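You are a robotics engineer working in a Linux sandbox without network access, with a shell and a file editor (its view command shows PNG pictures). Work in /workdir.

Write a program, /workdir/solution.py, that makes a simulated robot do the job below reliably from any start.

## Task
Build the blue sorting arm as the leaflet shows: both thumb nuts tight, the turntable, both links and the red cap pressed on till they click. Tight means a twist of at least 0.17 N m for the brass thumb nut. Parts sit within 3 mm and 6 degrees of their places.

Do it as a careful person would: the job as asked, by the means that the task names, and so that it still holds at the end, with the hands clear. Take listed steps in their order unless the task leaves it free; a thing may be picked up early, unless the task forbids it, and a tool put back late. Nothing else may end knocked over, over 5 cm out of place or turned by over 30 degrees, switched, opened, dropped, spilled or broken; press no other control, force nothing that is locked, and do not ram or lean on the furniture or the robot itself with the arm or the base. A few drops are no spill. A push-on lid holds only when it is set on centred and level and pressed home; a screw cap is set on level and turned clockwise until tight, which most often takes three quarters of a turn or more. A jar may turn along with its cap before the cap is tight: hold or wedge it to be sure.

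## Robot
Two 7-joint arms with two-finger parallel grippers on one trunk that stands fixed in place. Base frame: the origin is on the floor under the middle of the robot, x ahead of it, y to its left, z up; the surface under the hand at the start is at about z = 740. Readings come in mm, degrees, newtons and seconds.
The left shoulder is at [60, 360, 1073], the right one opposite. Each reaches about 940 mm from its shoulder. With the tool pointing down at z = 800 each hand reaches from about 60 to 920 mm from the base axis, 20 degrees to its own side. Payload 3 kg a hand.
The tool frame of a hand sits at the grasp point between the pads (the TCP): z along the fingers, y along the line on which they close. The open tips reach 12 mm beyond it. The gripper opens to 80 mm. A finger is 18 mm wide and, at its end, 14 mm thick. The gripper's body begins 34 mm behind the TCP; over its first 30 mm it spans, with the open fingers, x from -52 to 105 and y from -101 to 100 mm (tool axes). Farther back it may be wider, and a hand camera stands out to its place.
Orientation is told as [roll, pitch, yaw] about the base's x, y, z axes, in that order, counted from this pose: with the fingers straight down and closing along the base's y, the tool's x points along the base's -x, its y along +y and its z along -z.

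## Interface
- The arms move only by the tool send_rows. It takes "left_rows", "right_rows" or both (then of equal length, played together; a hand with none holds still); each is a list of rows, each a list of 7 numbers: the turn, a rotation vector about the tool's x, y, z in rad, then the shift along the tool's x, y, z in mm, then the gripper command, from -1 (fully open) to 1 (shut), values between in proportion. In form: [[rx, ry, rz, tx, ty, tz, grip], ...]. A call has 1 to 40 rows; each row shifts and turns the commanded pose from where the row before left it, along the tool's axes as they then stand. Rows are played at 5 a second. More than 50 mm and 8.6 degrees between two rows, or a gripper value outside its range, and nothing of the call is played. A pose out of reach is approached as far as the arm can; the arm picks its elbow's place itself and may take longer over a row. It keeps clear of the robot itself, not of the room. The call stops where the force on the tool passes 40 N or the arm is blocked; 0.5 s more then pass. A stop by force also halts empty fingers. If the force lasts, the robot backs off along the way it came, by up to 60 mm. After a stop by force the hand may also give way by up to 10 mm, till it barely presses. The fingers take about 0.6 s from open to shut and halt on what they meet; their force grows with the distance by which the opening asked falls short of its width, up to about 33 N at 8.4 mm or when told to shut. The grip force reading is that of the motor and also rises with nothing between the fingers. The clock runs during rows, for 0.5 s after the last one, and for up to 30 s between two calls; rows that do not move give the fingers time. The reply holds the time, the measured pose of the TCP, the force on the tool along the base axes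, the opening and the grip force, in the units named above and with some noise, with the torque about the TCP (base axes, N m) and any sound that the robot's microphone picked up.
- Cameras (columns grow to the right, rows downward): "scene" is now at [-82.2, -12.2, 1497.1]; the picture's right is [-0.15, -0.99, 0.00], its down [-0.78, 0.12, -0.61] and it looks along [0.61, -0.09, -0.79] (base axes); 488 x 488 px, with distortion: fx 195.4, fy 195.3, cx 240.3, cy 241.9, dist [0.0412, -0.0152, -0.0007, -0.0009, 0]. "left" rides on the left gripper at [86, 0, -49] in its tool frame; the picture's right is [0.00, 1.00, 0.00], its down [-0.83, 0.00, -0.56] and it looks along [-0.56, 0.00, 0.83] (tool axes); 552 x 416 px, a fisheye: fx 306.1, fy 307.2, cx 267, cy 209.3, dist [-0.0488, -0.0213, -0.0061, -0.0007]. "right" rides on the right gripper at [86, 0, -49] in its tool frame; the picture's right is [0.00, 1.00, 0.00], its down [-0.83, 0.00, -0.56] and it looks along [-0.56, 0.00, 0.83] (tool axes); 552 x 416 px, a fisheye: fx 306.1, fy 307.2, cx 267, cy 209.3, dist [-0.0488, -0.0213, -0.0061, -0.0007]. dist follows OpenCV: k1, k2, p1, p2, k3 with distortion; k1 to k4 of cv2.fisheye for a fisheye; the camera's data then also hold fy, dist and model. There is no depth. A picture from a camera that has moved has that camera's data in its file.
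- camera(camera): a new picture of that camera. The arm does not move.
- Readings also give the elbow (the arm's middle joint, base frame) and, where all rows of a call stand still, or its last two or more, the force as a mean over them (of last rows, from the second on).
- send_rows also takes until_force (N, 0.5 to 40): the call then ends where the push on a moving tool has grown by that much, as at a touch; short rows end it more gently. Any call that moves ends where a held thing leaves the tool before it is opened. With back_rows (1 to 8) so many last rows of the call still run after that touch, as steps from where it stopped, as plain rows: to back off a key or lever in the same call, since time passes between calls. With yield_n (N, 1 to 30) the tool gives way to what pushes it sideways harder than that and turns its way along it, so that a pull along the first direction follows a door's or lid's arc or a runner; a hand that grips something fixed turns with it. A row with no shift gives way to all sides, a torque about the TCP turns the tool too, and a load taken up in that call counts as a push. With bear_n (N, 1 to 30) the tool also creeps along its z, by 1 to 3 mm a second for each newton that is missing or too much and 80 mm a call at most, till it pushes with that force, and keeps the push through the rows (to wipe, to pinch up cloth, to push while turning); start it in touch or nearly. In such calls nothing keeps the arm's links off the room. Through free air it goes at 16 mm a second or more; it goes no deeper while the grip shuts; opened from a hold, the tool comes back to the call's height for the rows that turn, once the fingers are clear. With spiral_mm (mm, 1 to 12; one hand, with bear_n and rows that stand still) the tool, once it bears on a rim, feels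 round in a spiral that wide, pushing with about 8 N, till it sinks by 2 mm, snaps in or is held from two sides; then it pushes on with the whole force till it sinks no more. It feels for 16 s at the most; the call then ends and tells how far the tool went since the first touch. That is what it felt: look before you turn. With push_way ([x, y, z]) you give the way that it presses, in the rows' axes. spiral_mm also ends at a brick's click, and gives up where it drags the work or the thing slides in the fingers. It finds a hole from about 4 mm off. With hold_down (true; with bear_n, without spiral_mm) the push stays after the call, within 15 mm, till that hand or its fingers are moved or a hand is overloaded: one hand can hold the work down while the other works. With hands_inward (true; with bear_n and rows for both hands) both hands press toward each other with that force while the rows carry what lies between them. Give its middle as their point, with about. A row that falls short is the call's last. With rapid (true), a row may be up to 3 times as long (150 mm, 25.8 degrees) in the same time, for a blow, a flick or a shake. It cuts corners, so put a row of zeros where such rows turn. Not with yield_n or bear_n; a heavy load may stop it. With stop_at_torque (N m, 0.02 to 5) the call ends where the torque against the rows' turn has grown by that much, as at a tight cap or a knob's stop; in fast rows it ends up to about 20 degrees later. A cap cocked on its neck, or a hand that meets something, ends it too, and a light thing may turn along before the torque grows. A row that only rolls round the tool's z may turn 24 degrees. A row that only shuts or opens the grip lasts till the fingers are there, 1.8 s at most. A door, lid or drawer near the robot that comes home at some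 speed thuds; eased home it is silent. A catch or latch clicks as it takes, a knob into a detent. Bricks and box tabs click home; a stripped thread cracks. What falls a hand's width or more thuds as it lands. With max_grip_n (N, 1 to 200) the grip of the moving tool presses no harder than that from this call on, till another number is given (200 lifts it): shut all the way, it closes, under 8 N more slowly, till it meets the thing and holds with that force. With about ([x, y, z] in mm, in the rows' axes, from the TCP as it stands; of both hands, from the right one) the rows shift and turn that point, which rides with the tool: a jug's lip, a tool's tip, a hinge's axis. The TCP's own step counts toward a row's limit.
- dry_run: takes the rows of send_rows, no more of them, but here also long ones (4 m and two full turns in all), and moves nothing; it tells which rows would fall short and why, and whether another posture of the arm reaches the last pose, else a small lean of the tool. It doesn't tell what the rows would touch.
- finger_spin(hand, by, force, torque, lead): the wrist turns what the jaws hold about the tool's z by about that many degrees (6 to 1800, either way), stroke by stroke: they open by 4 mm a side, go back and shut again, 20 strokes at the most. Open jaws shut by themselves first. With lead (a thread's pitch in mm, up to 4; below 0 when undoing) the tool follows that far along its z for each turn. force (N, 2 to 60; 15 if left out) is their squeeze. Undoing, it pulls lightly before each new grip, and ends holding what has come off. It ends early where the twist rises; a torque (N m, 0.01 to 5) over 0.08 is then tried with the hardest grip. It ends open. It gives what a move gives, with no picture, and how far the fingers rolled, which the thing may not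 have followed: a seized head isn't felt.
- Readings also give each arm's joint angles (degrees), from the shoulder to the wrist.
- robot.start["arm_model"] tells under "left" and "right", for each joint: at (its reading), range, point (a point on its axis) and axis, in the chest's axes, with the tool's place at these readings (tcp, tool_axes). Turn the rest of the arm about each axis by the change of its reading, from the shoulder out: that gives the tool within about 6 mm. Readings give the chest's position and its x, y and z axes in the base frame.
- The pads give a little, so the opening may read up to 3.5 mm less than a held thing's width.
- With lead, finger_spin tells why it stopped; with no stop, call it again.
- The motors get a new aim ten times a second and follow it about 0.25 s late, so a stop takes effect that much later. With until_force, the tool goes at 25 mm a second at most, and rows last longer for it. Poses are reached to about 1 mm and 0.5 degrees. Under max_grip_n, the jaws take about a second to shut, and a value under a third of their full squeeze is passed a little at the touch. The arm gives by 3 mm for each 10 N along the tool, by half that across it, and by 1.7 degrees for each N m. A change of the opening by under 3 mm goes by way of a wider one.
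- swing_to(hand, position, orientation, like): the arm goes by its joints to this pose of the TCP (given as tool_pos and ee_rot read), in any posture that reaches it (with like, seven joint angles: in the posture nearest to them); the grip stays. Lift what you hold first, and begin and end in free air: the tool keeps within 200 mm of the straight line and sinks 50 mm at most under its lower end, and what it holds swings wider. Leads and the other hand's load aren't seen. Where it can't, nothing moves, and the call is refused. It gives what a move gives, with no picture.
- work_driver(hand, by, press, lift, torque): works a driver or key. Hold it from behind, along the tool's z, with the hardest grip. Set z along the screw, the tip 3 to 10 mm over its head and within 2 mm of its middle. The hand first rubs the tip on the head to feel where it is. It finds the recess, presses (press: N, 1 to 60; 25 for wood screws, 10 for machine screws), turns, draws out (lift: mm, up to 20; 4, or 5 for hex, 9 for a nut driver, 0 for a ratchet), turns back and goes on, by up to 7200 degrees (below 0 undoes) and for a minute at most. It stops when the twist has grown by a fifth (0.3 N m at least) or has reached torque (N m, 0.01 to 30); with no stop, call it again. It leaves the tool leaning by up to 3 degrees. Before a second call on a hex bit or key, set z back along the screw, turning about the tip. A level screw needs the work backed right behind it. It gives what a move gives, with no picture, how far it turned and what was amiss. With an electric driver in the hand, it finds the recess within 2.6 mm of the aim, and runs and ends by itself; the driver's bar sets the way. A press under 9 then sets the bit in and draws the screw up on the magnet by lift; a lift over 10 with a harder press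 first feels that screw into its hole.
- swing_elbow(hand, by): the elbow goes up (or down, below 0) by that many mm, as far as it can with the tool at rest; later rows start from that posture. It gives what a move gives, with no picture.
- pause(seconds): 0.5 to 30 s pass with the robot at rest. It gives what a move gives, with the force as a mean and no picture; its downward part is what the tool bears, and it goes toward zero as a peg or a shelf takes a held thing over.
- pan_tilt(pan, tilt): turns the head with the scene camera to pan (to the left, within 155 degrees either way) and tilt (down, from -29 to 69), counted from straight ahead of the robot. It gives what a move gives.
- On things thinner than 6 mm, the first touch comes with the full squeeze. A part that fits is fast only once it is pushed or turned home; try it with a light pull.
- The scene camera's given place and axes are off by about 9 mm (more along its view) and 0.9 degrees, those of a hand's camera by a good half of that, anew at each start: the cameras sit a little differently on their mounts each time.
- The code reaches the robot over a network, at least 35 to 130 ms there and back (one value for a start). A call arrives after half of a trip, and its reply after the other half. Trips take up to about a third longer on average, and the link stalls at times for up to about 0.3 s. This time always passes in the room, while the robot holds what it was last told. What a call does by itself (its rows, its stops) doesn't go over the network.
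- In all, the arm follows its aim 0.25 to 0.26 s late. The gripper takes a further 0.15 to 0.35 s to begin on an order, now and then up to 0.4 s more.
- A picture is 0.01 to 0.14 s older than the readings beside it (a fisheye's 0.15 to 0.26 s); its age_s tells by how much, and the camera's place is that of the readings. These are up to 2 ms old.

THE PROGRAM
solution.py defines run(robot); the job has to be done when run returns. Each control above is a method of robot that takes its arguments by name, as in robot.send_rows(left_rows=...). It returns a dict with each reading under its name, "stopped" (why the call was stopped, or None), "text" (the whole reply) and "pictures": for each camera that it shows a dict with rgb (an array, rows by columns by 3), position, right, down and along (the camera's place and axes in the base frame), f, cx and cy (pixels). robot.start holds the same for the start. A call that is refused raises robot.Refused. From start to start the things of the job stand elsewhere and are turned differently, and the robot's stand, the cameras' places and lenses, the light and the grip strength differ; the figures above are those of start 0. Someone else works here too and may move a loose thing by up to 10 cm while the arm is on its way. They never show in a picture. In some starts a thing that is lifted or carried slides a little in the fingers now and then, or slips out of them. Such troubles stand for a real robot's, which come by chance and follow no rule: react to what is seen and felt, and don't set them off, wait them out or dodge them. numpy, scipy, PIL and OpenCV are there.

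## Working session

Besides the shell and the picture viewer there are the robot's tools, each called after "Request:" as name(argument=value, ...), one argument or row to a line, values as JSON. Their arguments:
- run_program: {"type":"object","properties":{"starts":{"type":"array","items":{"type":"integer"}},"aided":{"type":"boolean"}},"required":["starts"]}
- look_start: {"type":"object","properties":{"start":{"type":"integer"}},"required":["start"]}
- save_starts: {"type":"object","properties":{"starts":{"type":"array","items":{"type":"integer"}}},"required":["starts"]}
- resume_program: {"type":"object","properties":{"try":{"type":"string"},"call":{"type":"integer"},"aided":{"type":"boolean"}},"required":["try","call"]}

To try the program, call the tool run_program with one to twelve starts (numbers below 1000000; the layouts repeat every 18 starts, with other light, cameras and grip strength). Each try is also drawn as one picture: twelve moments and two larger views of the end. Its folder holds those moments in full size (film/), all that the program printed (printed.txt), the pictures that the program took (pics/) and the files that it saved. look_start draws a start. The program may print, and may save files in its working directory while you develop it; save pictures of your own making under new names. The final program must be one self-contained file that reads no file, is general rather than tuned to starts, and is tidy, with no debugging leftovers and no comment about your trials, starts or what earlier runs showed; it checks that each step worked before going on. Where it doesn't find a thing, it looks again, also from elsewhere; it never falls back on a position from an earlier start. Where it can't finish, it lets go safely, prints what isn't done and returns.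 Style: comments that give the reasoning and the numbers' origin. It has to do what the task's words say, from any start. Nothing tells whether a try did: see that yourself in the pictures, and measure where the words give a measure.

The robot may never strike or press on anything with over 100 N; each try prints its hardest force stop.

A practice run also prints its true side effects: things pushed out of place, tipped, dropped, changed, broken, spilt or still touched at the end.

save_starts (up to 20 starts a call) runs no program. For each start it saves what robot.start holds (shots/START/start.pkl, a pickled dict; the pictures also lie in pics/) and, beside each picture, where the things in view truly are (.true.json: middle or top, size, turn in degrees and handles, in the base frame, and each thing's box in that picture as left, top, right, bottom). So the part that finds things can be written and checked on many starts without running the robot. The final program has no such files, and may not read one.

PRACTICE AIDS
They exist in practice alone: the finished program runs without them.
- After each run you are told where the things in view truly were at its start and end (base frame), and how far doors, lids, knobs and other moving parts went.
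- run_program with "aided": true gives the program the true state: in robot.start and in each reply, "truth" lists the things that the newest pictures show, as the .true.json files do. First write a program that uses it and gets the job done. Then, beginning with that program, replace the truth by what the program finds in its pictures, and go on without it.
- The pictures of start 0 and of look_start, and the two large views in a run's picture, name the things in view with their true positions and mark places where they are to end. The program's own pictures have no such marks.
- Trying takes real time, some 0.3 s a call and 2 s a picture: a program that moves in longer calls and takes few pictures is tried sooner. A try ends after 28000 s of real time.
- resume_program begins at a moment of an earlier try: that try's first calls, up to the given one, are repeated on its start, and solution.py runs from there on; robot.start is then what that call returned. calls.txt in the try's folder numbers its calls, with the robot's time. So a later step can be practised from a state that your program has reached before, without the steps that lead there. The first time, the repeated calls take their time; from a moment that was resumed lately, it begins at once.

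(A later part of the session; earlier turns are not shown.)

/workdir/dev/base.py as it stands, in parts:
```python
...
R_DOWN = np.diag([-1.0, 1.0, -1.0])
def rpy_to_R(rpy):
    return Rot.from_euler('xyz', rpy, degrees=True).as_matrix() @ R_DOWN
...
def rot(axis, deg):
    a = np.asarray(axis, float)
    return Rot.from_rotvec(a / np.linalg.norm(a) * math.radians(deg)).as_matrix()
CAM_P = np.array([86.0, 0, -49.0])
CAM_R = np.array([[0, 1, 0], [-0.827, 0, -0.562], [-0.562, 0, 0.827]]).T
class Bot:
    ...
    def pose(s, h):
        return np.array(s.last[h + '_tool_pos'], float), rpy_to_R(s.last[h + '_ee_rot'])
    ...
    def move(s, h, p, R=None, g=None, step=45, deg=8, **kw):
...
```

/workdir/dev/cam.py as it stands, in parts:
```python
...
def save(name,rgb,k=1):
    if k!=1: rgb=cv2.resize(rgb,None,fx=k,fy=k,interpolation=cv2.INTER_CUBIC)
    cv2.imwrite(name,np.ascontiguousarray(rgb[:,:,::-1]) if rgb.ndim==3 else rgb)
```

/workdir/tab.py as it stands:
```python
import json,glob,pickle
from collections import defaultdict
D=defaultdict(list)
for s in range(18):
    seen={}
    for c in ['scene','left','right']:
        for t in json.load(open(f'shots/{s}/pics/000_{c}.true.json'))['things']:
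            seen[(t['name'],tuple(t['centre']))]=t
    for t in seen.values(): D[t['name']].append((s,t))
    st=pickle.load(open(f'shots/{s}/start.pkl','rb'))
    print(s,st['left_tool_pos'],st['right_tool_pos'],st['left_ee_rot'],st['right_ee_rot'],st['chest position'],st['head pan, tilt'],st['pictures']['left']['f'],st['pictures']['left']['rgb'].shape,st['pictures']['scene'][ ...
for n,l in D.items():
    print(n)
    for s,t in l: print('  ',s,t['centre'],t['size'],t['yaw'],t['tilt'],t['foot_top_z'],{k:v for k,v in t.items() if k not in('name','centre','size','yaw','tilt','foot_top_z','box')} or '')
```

View /workdir/v/l0.png

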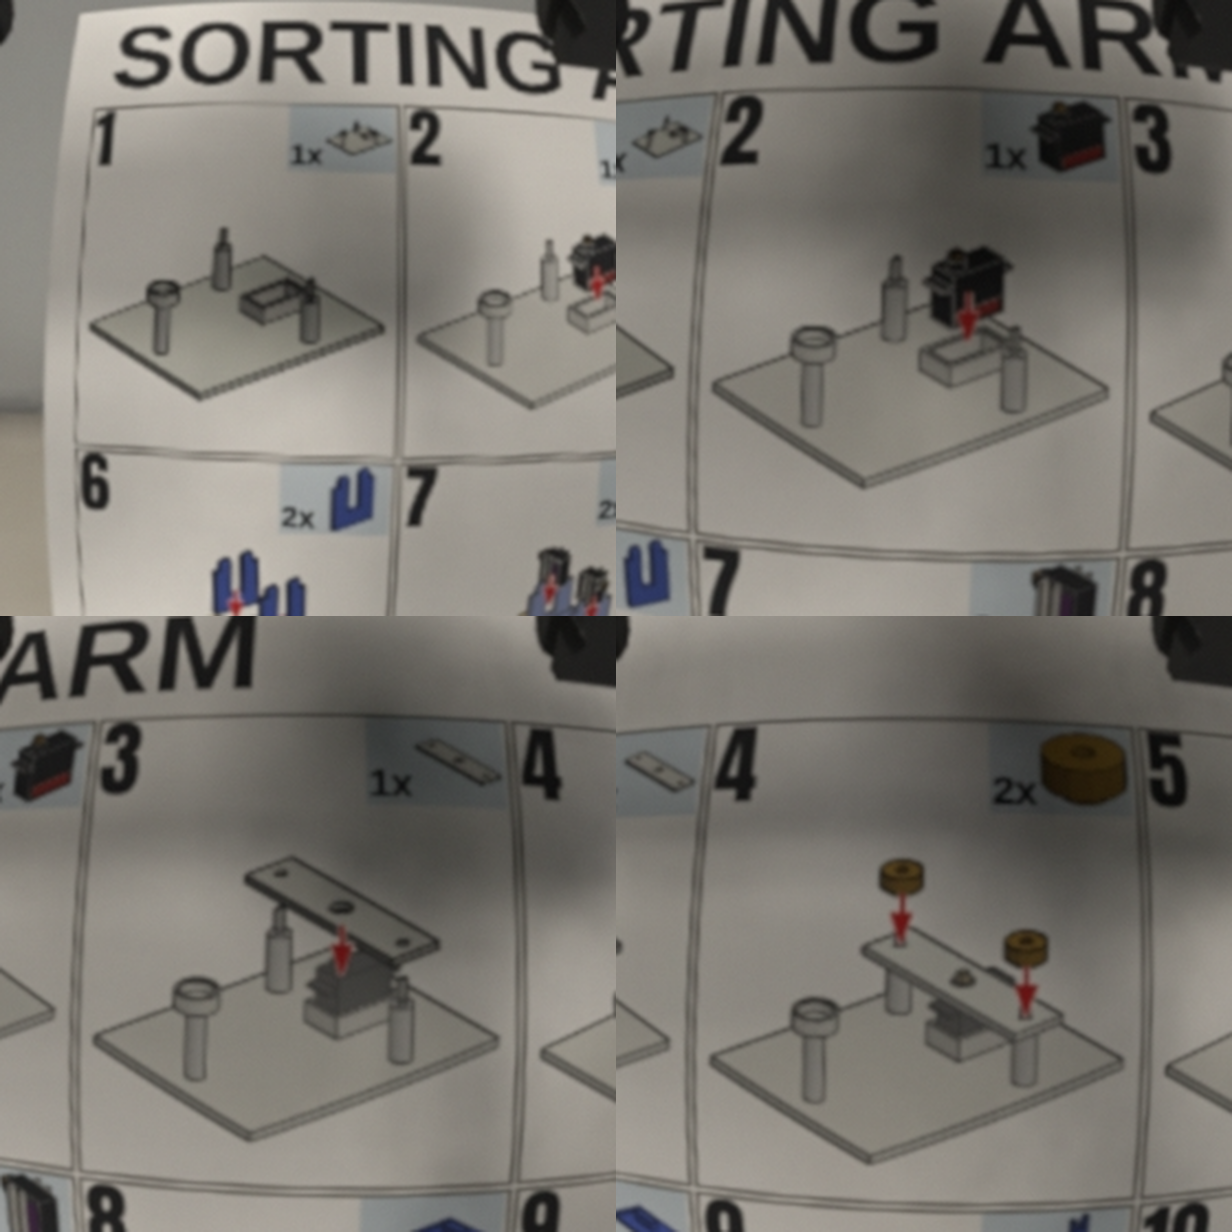

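View /workdir/v/l1.png

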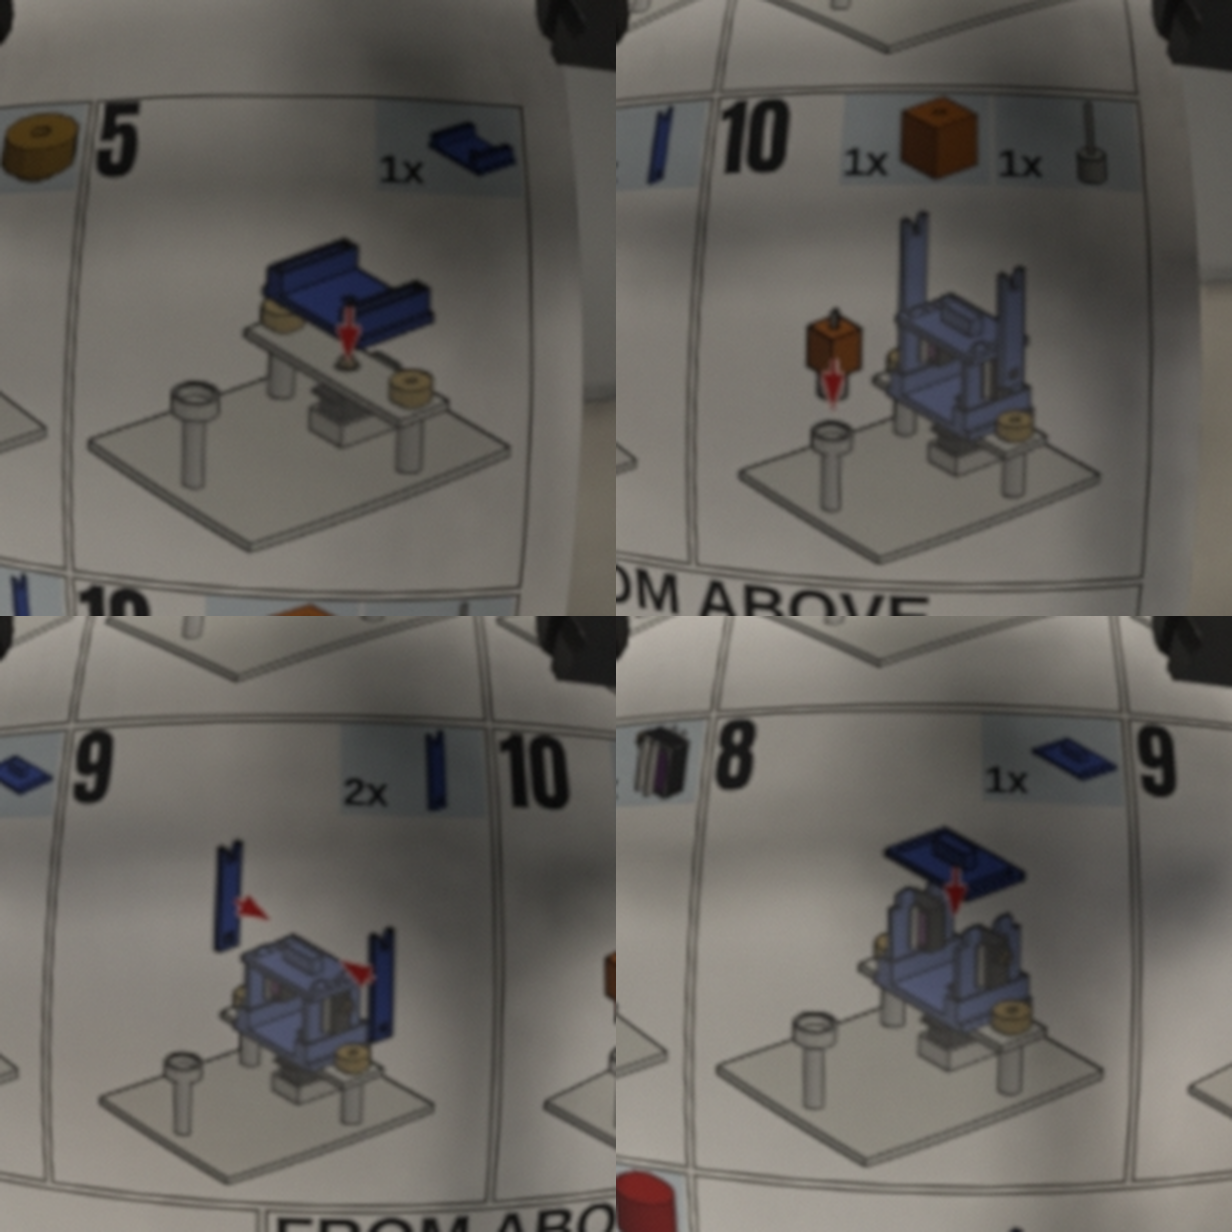

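View /workdir/v/l2.png

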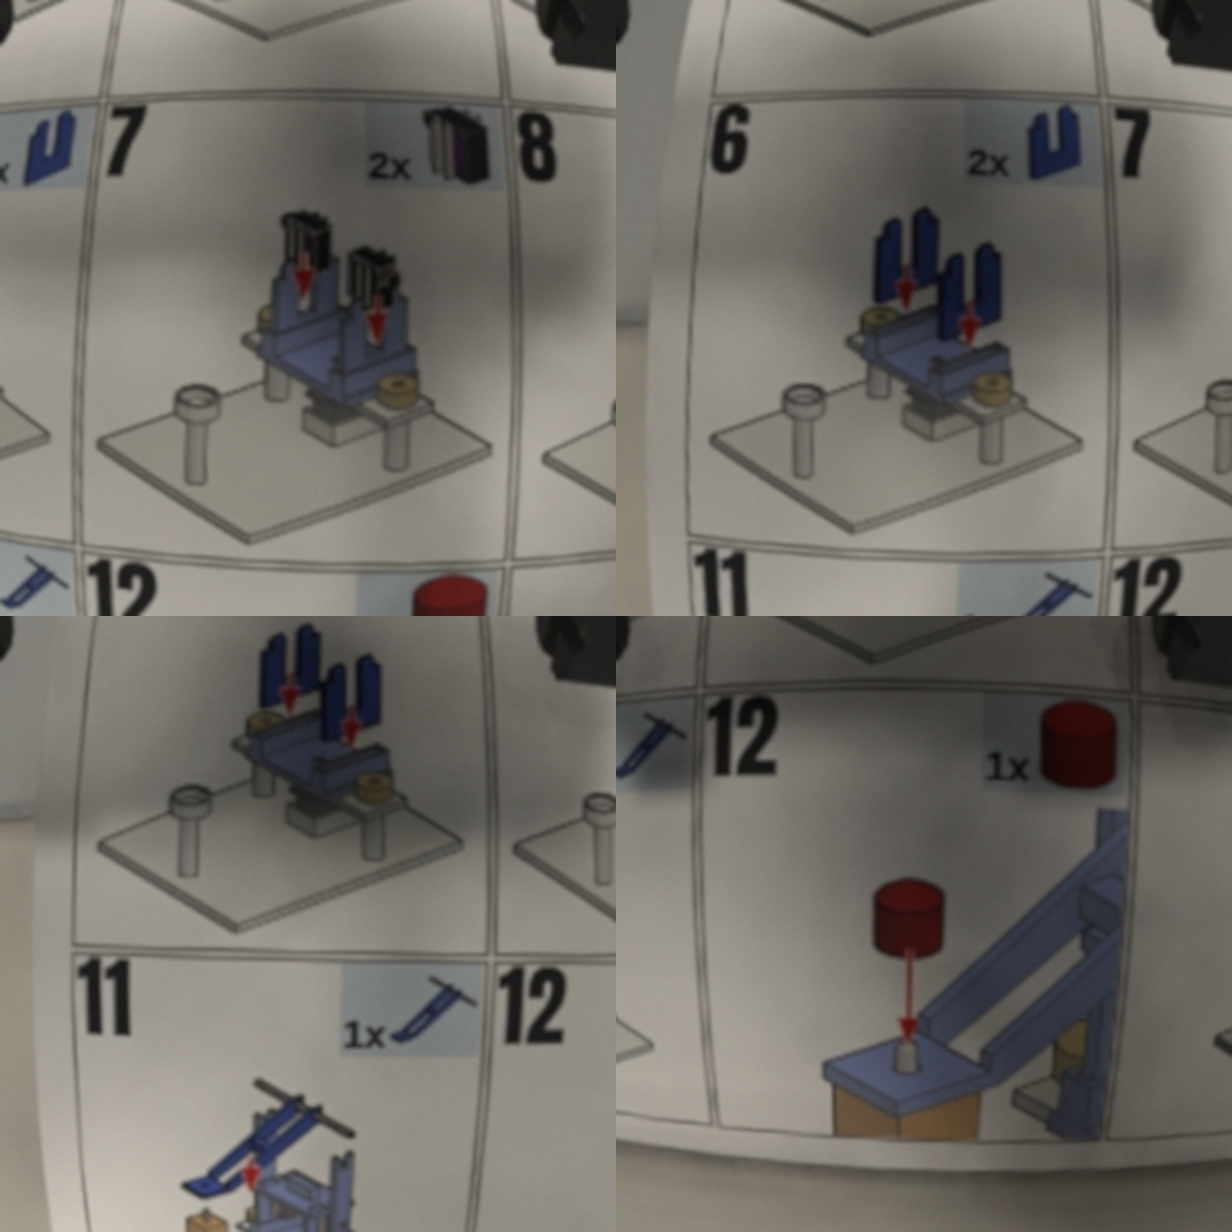

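View /workdir/v/l3.png

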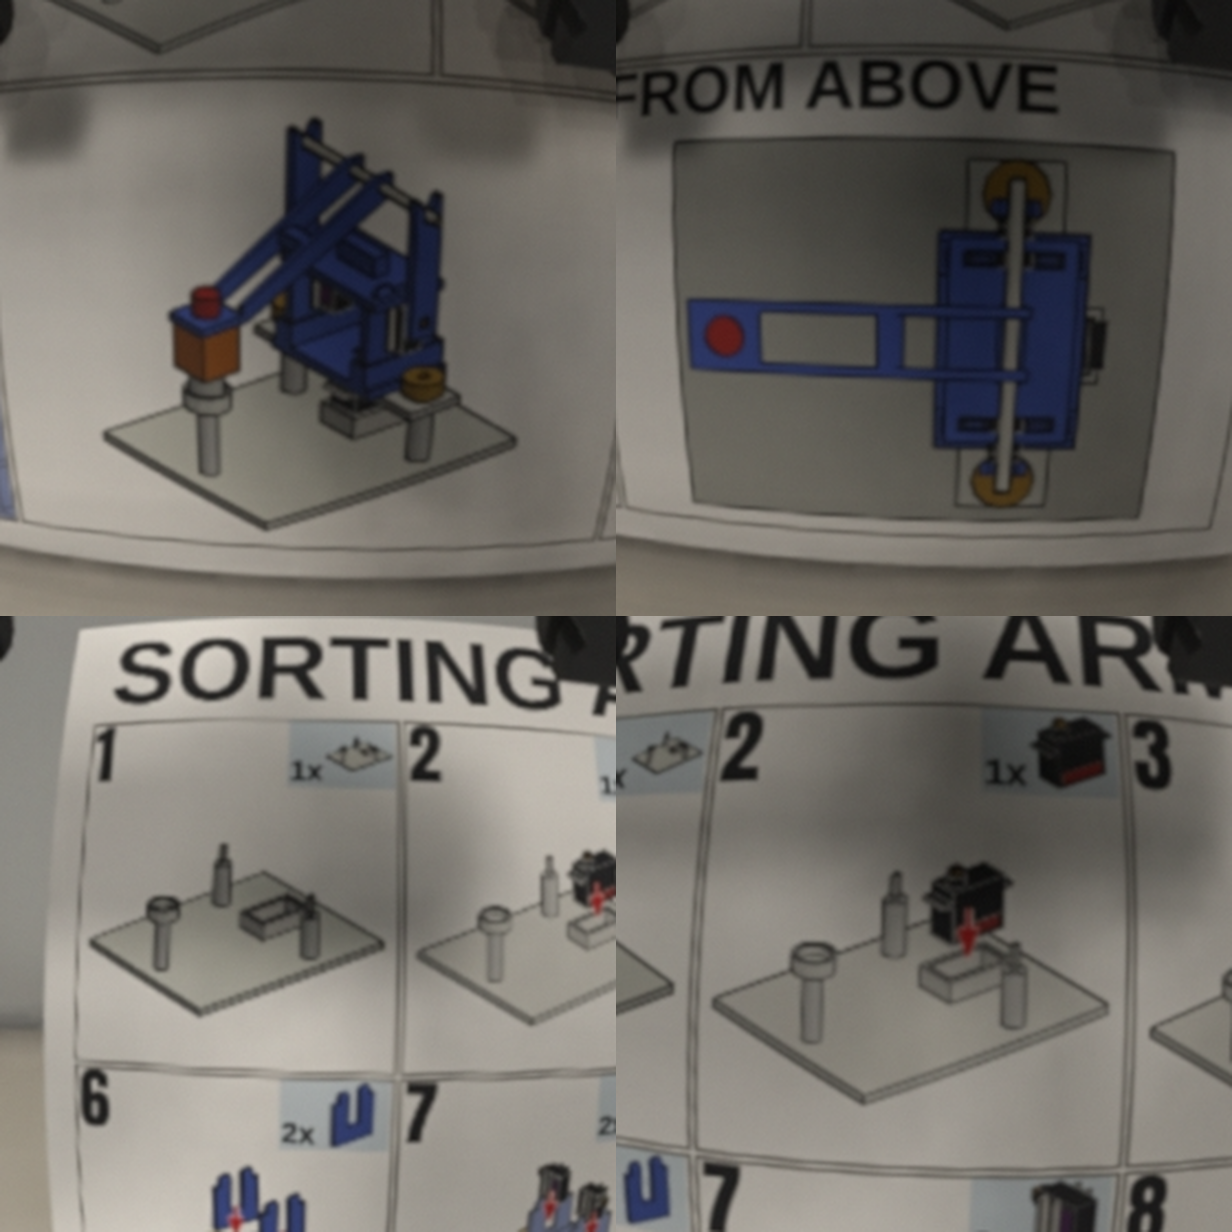

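```bash
cd /workdir
cat > dev/t1.py <<'E'
def run(robot):
    b = Bot(robot)
    def views(h,T,d,lst):
        T=np.array(T,float)
        for yaw,pitch in lst:
            R=rot([0,0,1],yaw)@rpy_to_R([0,pitch,0])
            along=R@CAM_R[:,2]
            c=T-along*d
            p=c-R@CAM_P
            p0,R0=b.pose(h)
            r=b.move(h,p,R)
            robot.pause(seconds=0.5); 
            b.last=robot.pause(seconds=0.5)
            print(T,yaw,pitch,np.round(b.pose(h)[0]-p,1),b.last[h+'_tool_pos'],b.last[h+'_ee_rot'],b.last[h+'_joint angles'])
            robot.camera(camera=h)
    b.move('left',[400,450,1060])
    b.move('right',[500,-100,1060])
    L=[(0,34),(0,0),(60,0),(120,0),(170,0),(90,20),(0,20),(-60,0),(-90,0),(-30,-15)]
    views('right',[600,-90,780],230,L)
    L=[(0,34),(0,-10),(90,-5),(0,10),(-80,-5)]
    views('right',[436,-96,785],135,L)
    views('right',[470,-240,765],140,L)
    views('right',[431,-347,765],140,L)
    views('right',[399,-251,780],150,[(0,0),(60,0)])
    views('right',[535,-386,770],140,[(0,34),(0,0)])
    views('right',[651,-330,790],190,L)
    b.move('right',[400,-450,1060],R_DOWN)
    b.move('left',[450,140,1060],R_DOWN)
    views('left',[465,140,760],150,[(0,34),(0,0),(-90,0)])
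    views('left',[469,16,760],120,[(0,34),(0,-5)])
    views('left',[542,21,760],130,[(0,34),(0,-5)])
    views('left',[600,157,775],160,[(0,34),(0,0),(-90,0),(0,10),(80,0)])
    views('left',[680,177,795],170,[(0,34),(0,0),(-90,-10),(0,10),(80,-10)])
    views('left',[695,65,815],150,[(0,34),(0,0),(-90,-10),(0,10),(80,-10)])
E
cat dev/base.py dev/t1.py > solution.py
```

```text
(no output)
```

Request:
run_program(
  starts=[1],
  aided=true,
)

```text
start 1: the program ran to its end; ended at 268 s after 228 calls; force stops 0; side effects: none; picture: runs/005_start1/film.png
truly, at the start (base frame, mm): large servo middle [436.0, -96.0, 773.0], turned -95.0 degrees; white clamp plate middle [465.0, 140.0, 759.0], turned -90.0 degrees; blue side plate middle [680.0, 205.0, 778.0], turned -90.0 degrees; small servo middle [600.0, 198.0, 763.0], turned -180.0 degrees; blue side plate middle [680.0, 150.0, 778.0], turned -90.0 degrees; small servo middle [600.0, 117.0, 763.0], turned 0.0 degrees; blue bridge middle [431.0, -347.0, 757.0], turned -101.0 degrees; round electromagnet middle [399.0, -251.0, 772.0], turned 156.0 degrees; wooden magnet head middle [535.0, -386.0, 764.0], turned 70.0 degrees; blue forearm middle [651.0, -330.0, 786.0], turned -90.0 degrees; brass thumb nut middle [583.0, 30.0, 756.0], turned 5.0 degrees; brass thumb nut middle [469.0, 16.0, 756.0], turned 94.0 degrees; blue turntable middle [470.0, -240.0, 759.0], turned -90.0 degrees; blue forked link middle [695.0, 90.0, 791.0], turned -180.0 degrees; blue forked link middle [695.0, 40.0, 791.0], turned 0.0 degrees; red end cap middle [542.0, 21.0, 756.0], turned -162.0 degrees
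truly, at the end (base frame, mm): large servo middle [436.0, -96.0, 773.0], turned -95.0 degrees; white clamp plate middle [465.0, 140.0, 759.0], turned -90.0 degrees; blue side plate middle [680.0, 205.0, 778.0], turned -90.0 degrees; small servo middle [600.0, 198.0, 763.0], turned -180.0 degrees; blue side plate middle [680.0, 150.0, 778.0], turned -90.0 degrees; small servo middle [600.0, 117.0, 763.0], turned 0.0 degrees; blue bridge middle [431.0, -347.0, 757.0], turned -101.0 degrees; round electromagnet middle [399.0, -251.0, 772.0], turned 156.0 degrees; wooden magnet head middle [535.0, -386.0, 764.0], turned 70.0 degrees; blue forearm middle [651.0, -330.0, 786.0], turned -90.0 degrees; brass thumb nut middle [583.0, 30.0, 756.0], turned 5.0 degrees; brass thumb nut middle [469.0, 16.0, 756.0], turned 94.0 degrees; blue turntable middle [470.0, -240.0, 759.0], turned -90.0 degrees; blue forked link middle [695.0, 90.0, 791.0], turned -180.0 degrees; blue forked link middle [695.0, 40.0, 791.0], turned 0.0 degrees; red end cap middle [542.0, 21.0, 756.0], turned -162.0 degrees
7] [0.1, 0.1, -0.2] [21.4, 12.6, 6.4, 144.3, -3.6, 23.3, 30.8]
[465. 140. 760.] -90 0 [-0.8  1.3  1.2] [464.2, 139.6, 836.3] [-0.1, -0.1, -89.7] [6.4, 13.1, 20.4, 144.7, -11.1, 23.4, -53.2]
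[469.  16. 760.] 0 34 [-0.4 -1.6 -1.3] [512.1, 14.4, 790.0] [0.0, 33.6, -0.1] [23.8, 43.7, 9.7, 96.5, 11.4, 69.5, 25.6]
[469.  16. 760.] 0 -5 [0.5 1.  1.8] [483.6, 17.0, 813.5] [-0.2, -4.6, -0.2] [40.2, 24.4, -1.1, 130.3, -6.1, 21.8, 44.6]
[542.  21. 760.] 0 34 [-0.1  0.6  0.8] [585.3, 21.6, 802.1] [0.2, 33.5, 0.5] [22.2, 52.4, 8.1, 77.9, 9.3, 79.9, 25.3]
[542.  21. 760.] 0 -5 [0.7 0.3 1.1] [550.5, 21.3, 820.5] [-0.1, -4.7, 0.0] [35.5, 29.3, -0.7, 119.8, -5.0, 27.1, 39.2]
[600. 157. 775.] 0 34 [ 0.1 -0.7 -1.1] [643.4, 156.3, 845.2] [-0.2, 33.9, -0.4] [13.7, 49.0, 3.7, 76.2, 6.5, 87.5, 14.3]
[600. 157. 775.] 0 0 [-0.5 -0.9 -0.3] [595.6, 156.1, 858.0] [0.2, 0.2, 0.0] [20.2, 22.7, 0.6, 122.3, -0.6, 35.2, 21.3]
[600. 157. 775.] -90 0 [ 0.6 -0.4 -0.3] [600.6, 160.5, 858.0] [0.1, -0.2, -89.9] [3.7, 24.0, 16.4, 121.7, -11.2, 35.5, -62.0]
[600. 157. 775.] 0 10 [ 0.8  1.5 -0.1] [611.4, 158.5, 857.6] [0.2, 9.9, 0.0] [16.8, 28.0, 2.7, 111.3, 2.4, 50.1, 17.6]
[600. 157. 775.] 80 0 [-0.2 -1.1 -0.4] [599.1, 152.0, 857.9] [0.1, 0.1, 79.9] [33.0, 23.8, -11.8, 121.2, 8.3, 35.7, 95.3]
[680. 177. 795.] 0 34 [-4.3 -0.3 -0.2] [719.0, 176.7, 876.1] [0.6, 33.2, 2.2] [11.4, 71.4, 4.6, 30.9, 4.2, 109.9, 16.5]
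[680. 177. 795.] 0 0 [ 0.  -0.2 -1.7] [670.5, 176.8, 884.9] [0.3, 0.0, -0.1] [15.0, 28.6, 1.9, 107.4, -1.8, 44.2, 17.8]
[680. 177. 795.] -90 -10 [ 0.6 -0.3  1.2] [680.6, 202.0, 884.7] [0.0, -9.9, -89.9] [-9.5, 30.6, 23.6, 108.7, -3.1, 40.9, -76.7]
[680. 177. 795.] 0 10 [-0.4  0.3  0.8] [686.1, 177.3, 887.7] [-0.3, 10.2, -0.2] [12.4, 35.4, 3.7, 93.6, 1.0, 60.9, 14.9]
[680. 177. 795.] 80 -10 [ 0.4 -0.1 -0.6] [676.0, 152.0, 882.9] [0.0, -10.1, 80.1] [35.0, 32.6, -16.0, 102.6, -1.8, 47.9, 102.7]
[695.  65. 815.] 0 34 [-15.3  17.7   1.7] [723.1, 82.7, 878.0] [5.6, 25.3, 18.5] [17.5, 72.1, 6.4, 29.2, 5.2, 102.2, 38.0]
[695.  65. 815.] 0 0 [1.  2.6 0.6] [697.7, 67.6, 890.6] [0.0, 0.3, 0.2] [20.5, 38.6, 5.0, 89.5, -3.7, 52.4, 26.9]
[695.  65. 815.] -90 -10 [ 0.3 -1.5 -0. ] [695.3, 74.9, 889.2] [-0.1, -9.9, -89.9] [-0.2, 39.2, 26.6, 95.4, -10.1, 45.4, -62.5]
[695.  65. 815.] 0 10 [ 1.2  0.  -0.3] [710.9, 65.0, 888.3] [0.0, 9.6, -0.4] [19.0, 46.9, 6.4, 73.8, -1.0, 68.4, 23.8]
[695.  65. 815.] 80 -10 [-1.3  1.1 -0.1] [691.7, 54.9, 889.1] [0.4, -9.9, 80.2] [38.5, 41.2, -13.6, 86.0, -0.4, 57.1, 108.4]
```

```bash
cd /workdir/dev; head -32 ../runs/005_start1/printed.txt; cat > sheet.py <<'E'
import sys,glob
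from cam import *
def sheet(fs,out,cols=3,k=1,crop=None):
    ims=[]
    for f in fs:
        im=cv2.imread(f)[:,:,::-1]
        if crop: im=im[crop[1]:crop[3],crop[0]:crop[2]]
        im=cv2.resize(im,None,fx=k,fy=k,interpolation=cv2.INTER_CUBIC).copy()
        cv2.putText(im,f.split('/')[-1][:-4],(3,14),0,0.5,(255,255,0),1)
        ims.append(im)
    H=max(i.shape[0] for i in ims);W=max(i.shape[1] for i in ims)
    ims=[np.pad(i,((0,H-i.shape[0]),(0,W-i.shape[1]),(0,0))) for i in ims]
    while len(ims)%cols: ims.append(ims[0]*0)
    save(out,np.vstack([np.hstack(ims[i:i+cols]) for i in range(0,len(ims),cols)]))
E
python3 -c "
from sheet import *
fs=sorted(glob.glob('../runs/005_start1/pics/*.png'))[3:]
print([f[-13:-4] for f in fs])
sheet(fs[:6],'../v/a.png',3,1.5,(100,30,440,380))
sheet(fs[10:15],'../v/b.png',3,2.5,(170,110,370,310))
"
```

```text
[600. -90. 780.] 0 34 [ 1.3  3.7 -0.6] [644.4, -86.3, 920.7] [0.4, 33.9, 0.3] [10.2, 50.0, 17.5, 65.4, 0.7, 97.1, 25.1]
[600. -90. 780.] 0 0 [0.6 0.2 2.6] [557.3, -89.8, 923.8] [-0.4, 0.3, -0.1] [11.4, 15.1, 17.4, 122.9, -6.8, 43.3, 33.3]
[600. -90. 780.] 60 0 [-0.9 -1.  -1.3] [577.5, -128.5, 919.9] [0.1, -0.3, 60.0] [0.9, 16.1, 23.4, 123.1, -9.1, 42.2, -29.7]
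[600. -90. 780.] 120 0 [-1.4 -0.   0.5] [620.2, -127.5, 921.7] [-0.1, -0.1, 120.2] [-6.4, 23.5, 30.5, 113.9, -16.1, 46.6, -87.0]
[600. -90. 780.] 170 0 [1.4 0.  0.9] [644.0, -97.5, 922.1] [0.2, 0.0, 169.9] [-10.8, 31.9, 39.2, 105.1, -25.4, 52.1, -129.8]
[600. -90. 780.] 90 20 [-1.   0.1 -1.4] [599.0, -82.3, 926.1] [0.1, 20.1, 90.0] [12.2, 27.1, 22.1, 103.8, -29.4, 65.7, -41.2]
[600. -90. 780.] 0 20 [ 0.5  0.2 -0.3] [608.1, -89.8, 927.2] [0.1, 19.6, 0.0] [12.5, 30.7, 13.5, 95.5, 1.6, 72.2, 24.6]
[600. -90. 780.] -60 0 [ 0.  -1.4  1.1] [578.4, -53.9, 922.3] [-0.1, 0.0, -59.8] [27.1, 19.8, 3.6, 115.2, -1.7, 45.2, 91.5]
[600. -90. 780.] -90 0 [ 0.1  0.7 -1.1] [600.1, -46.0, 920.1] [-0.3, 0.1, -90.0] [33.8, 23.5, -4.0, 109.8, 2.4, 47.1, 118.6]
[600. -90. 780.] -30 -15 [-0.2 -0.2  0.6] [532.0, -51.0, 905.8] [-0.1, -15.3, -30.1] [37.2, 14.6, -2.2, 127.8, -24.6, 33.6, 85.4]
[436. -96. 785.] 0 34 [-0.8  0.1 -1.2] [478.6, -95.9, 830.1] [0.3, 33.7, -0.1] [15.5, 29.7, 12.2, 114.7, 10.1, 66.6, 21.4]
[436. -96. 785.] 0 -10 [1.6 0.2 0.2] [436.7, -95.8, 848.7] [0.2, -9.7, 0.2] [31.9, 9.3, 1.4, 149.4, -22.4, 14.2, 54.4]
[436. -96. 785.] 90 -5 [-0.9  0.6 -0.5] [435.1, -90.8, 847.8] [0.1, -4.6, 89.8] [3.8, 11.6, 29.5, 146.5, -5.0, 21.0, -52.5]
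[436. -96. 785.] 0 10 [ 0.7 -0.1  0.4] [457.6, -96.1, 845.3] [0.2, 9.9, 0.3] [16.8, 15.3, 15.1, 136.0, 2.2, 37.6, 29.6]
[436. -96. 785.] -80 -5 [-0.5  0.3 -0.4] [436.3, -100.3, 847.9] [-0.1, -5.0, -80.0] [54.1, 10.9, -18.1, 144.1, -2.2, 27.8, 118.2]
[ 470. -240.  765.] 0 34 [-0.7  1.  -0.8] [512.7, -239.0, 815.5] [0.0, 33.8, -0.1] [19.1, 29.2, -6.8, 117.2, 10.9, 67.6, 4.9]
[ 470. -240.  765.] 0 -10 [ 1.6 -1.8  1.8] [467.2, -241.8, 833.8] [-0.1, -10.0, -0.2] [32.2, 8.4, -16.1, 157.2, -7.3, 5.2, 24.0]
[ 470. -240.  765.] 90 -5 [-2.6 -0.2 -0.7] [467.4, -238.7, 831.5] [0.1, -5.2, 90.1] [-5.5, 9.4, 20.7, 152.2, 5.6, 17.8, -80.5]
[ 470. -240.  765.] 0 10 [ 1.8  1.  -0.4] [490.6, -239.0, 829.1] [-0.1, 9.8, 0.2] [10.9, 14.0, 4.1, 140.8, 2.4, 34.8, 12.7]
[ 470. -240.  765.] -80 -5 [-0.2 -0.3  0.9] [470.1, -241.7, 833.1] [-0.1, -5.0, -80.1] [28.3, 9.1, -11.5, 150.6, -8.7, 21.3, 105.2]
[ 431. -347.  765.] 0 34 [-0.  -0.2 -0.3] [474.4, -347.2, 816.0] [0.2, 34.0, -0.3] [4.6, 22.9, -3.2, 128.1, 2.5, 63.1, -0.2]
[ 431. -347.  765.] 0 -10 [ 0.3 -1.2 -0.5] [426.9, -348.2, 831.5] [-0.3, -9.7, 0.5] [7.9, 2.8, -7.2, 167.2, -5.8, 0.4, 6.1]
[ 431. -347.  765.] 90 -5 [0.3 0.7 0.1] [431.3, -344.8, 832.3] [-0.1, -5.2, 89.9] [-16.2, 2.9, 19.0, 160.8, 15.1, 16.7, -101.7]
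[ 431. -347.  765.] 0 10 [0.3 0.2 0.6] [450.1, -346.8, 830.1] [-0.1, 9.8, 0.2] [-6.7, 7.2, 8.2, 151.3, -1.7, 31.3, 2.9]
[ 431. -347.  765.] -80 -5 [-0.4 -0.2 -0.1] [430.9, -348.6, 832.1] [0.0, -4.9, -80.2] [1.4, 2.7, -0.8, 161.1, -17.3, 16.1, 97.4]
[ 399. -251.  780.] 0 0 [0.4 0.6 0.4] [401.1, -250.4, 855.4] [-0.1, 0.1, 0.1] [11.9, -4.1, 6.3, 163.7, 1.2, 20.5, 16.9]
[ 399. -251.  780.] 60 0 [-1.4 -0.4  0.2] [398.4, -249.9, 855.3] [0.1, 0.1, 60.1] [16.0, -4.3, 2.1, 164.1, 0.5, 20.4, -42.4]
[ 535. -386.  770.] 0 34 [1.6 0.6 0.1] [580.0, -385.4, 821.4] [-0.1, 33.7, -0.1] [5.9, 35.9, -9.1, 104.2, 3.7, 74.0, -5.1]
[ 535. -386.  770.] 0 0 [-0.8 -0.2 -0.2] [541.5, -386.2, 836.6] [-0.2, 0.3, -0.1] [6.9, 14.8, -9.3, 140.6, 5.2, 25.2, -6.7]
[ 651. -330.  790.] 0 34 [0.2 1.6 1.3] [694.4, -328.4, 892.6] [0.5, 33.7, 0.4] [6.1, 50.6, -6.0, 65.9, 5.5, 97.4, -0.3]
[ 651. -330.  790.] 0 -10 [-1.2 -4.4 -0.9] [610.6, -334.4, 892.0] [-0.2, -9.8, 0.0] [11.1, 13.6, -8.0, 134.1, 2.7, 22.6, 1.1]
[ 651. -330.  790.] 90 -5 [0.9 2.9 0.1] [651.9, -357.2, 896.0] [-0.1, -5.0, 89.9] [-9.6, 21.2, 9.2, 118.1, 2.6, 41.0, -92.8]
['007_right', '012_right', '016_right', '021_right', '026_right', '031_right', '036_right', '041_right', '045_right', '050_right', '055_right', '060_right', '065_right', '070_right', '075_right', '080_right', '084_right', '089_right', '094_right', '099_right', '104_right', '108_right', '113_right', '118_right', '123_right', '127_right', '132_right', '136_right', '141_right', '146_right', '150_right', '155_right', '159_right', '164_right', '/171_left', '/175_left', '/180_left', '/184_left', '/189_left', '/193_left', '/197_left', '/202_left', '/206_left', '/211_left', '/215_left', '/219_left', '/224_left', '/228_left', '/232_left', '/237_left', '/241_left', '/245_left', '/250_left',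 '/254_left', '/258_left', '/263_left']
```

View /workdir/v/a.png

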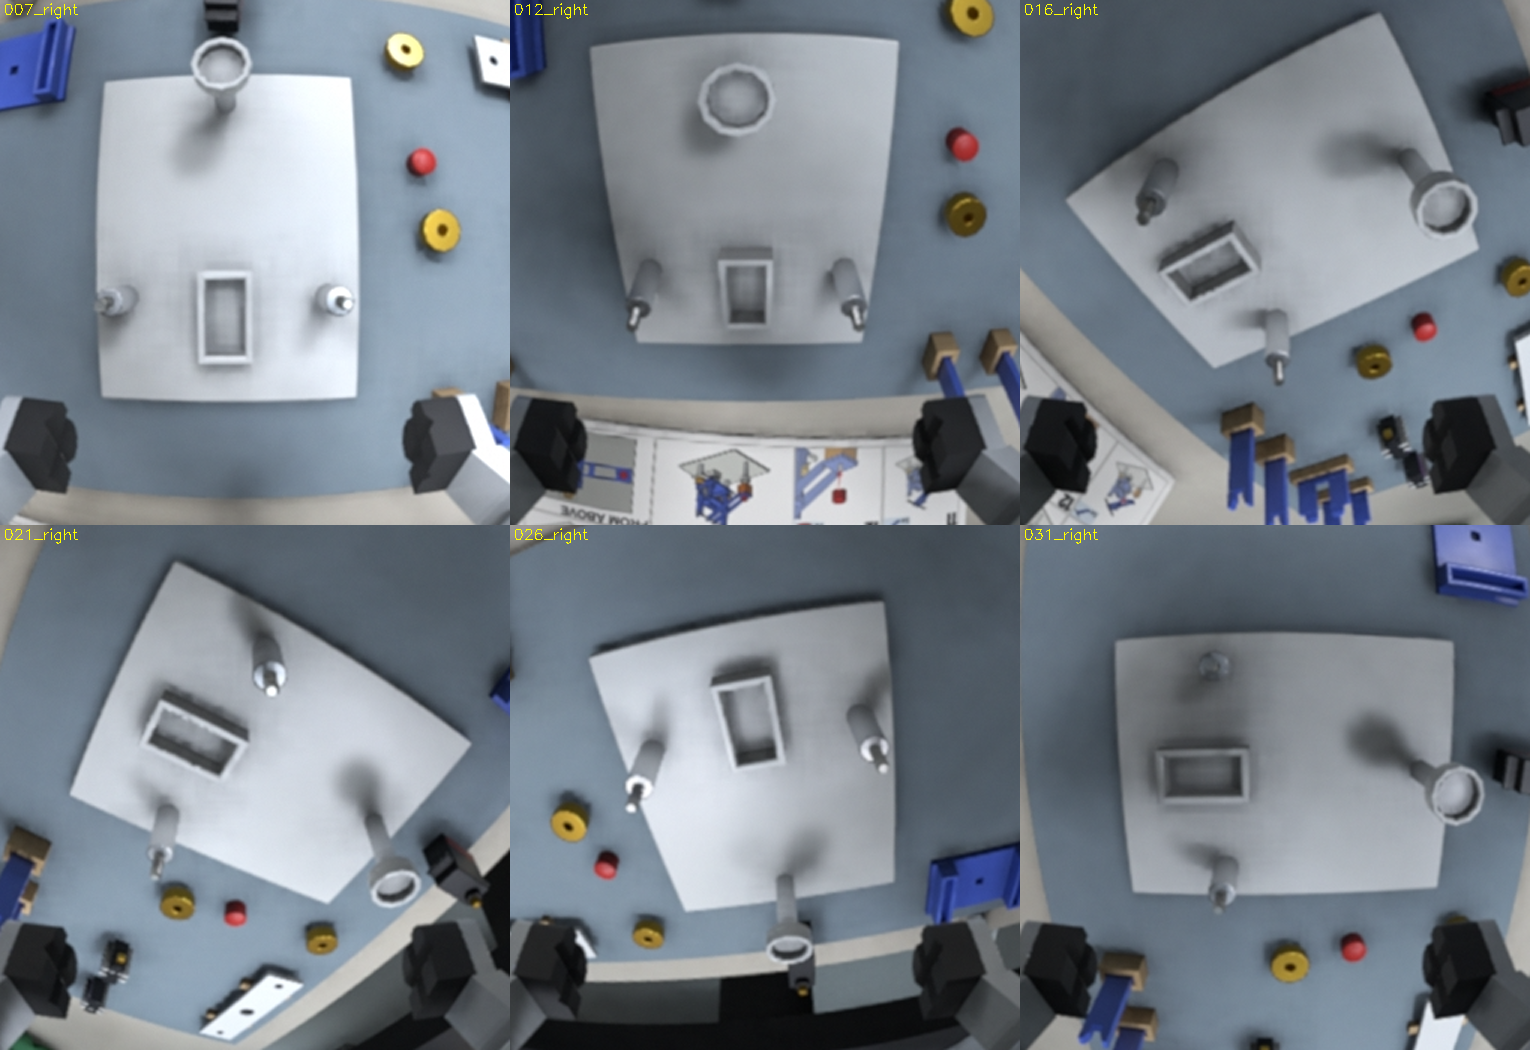

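View /workdir/v/b.png

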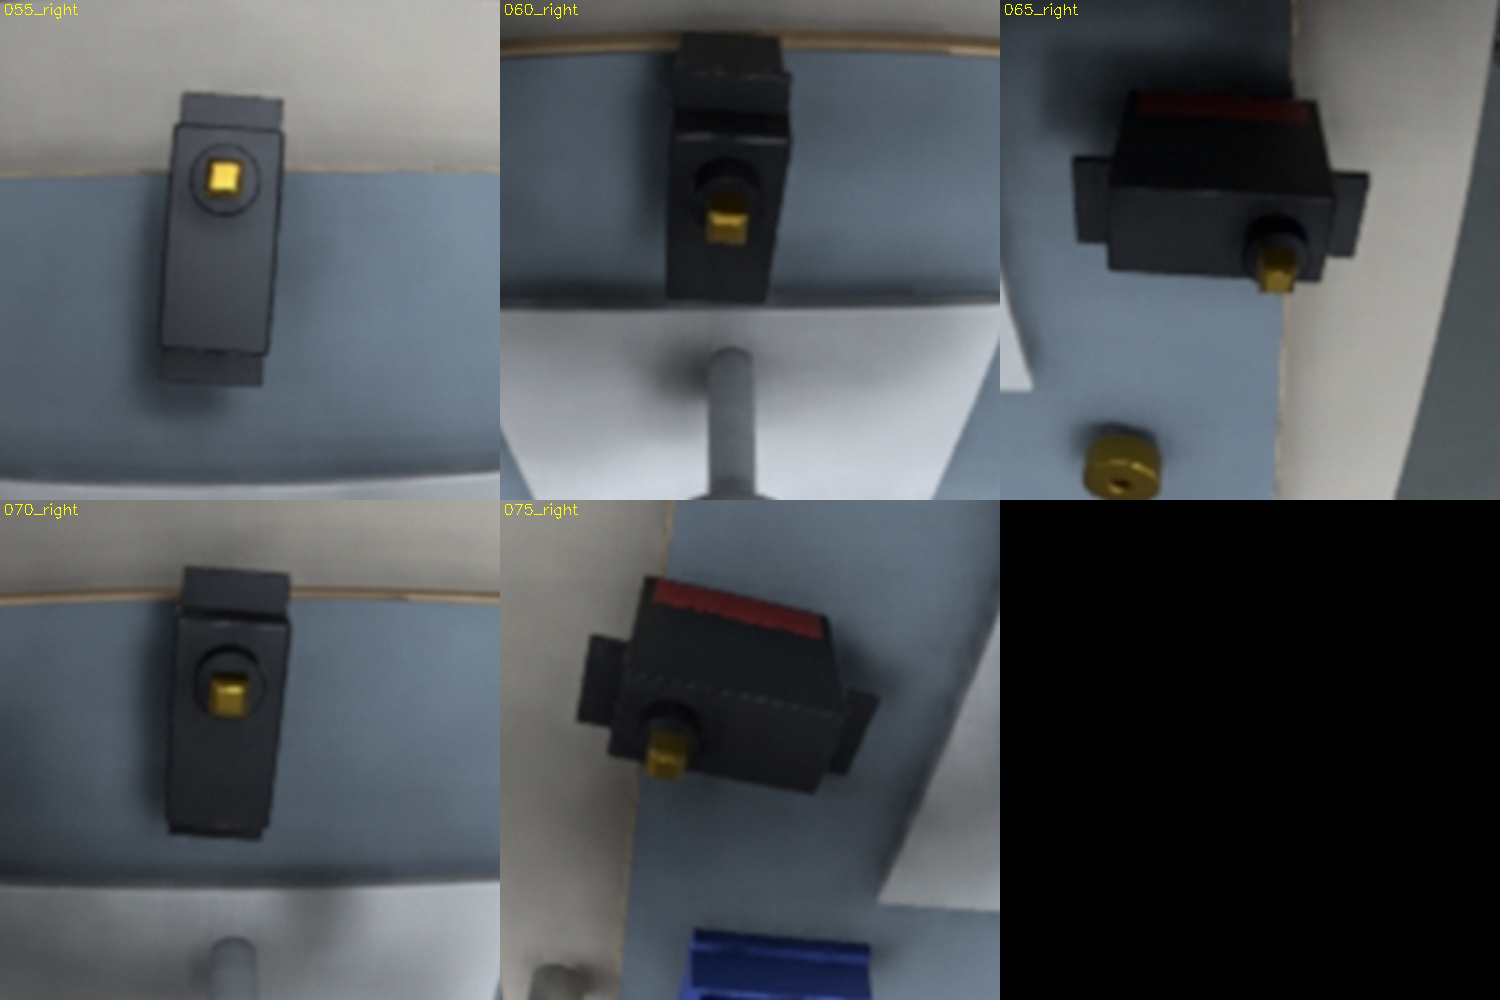

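```bash
cd /workdir/dev; python3 -c "
from sheet import *
fs=sorted(glob.glob('../runs/005_start1/pics/*.png'))[3:]
sheet(fs[15:18]+fs[20:23],'../v/a.png',3,1.9,(135,80,405,340))
sheet(fs[25:34],'../v/b.png',3,1.5,(100,50,440,370))
sheet(fs[34:46],'../v/c.png',4,1.2,(110,70,430,350))
sheet(fs[46:56],'../v/d.png',4,1.5,(140,80,400,340))
"
```

```text
(no output)
```

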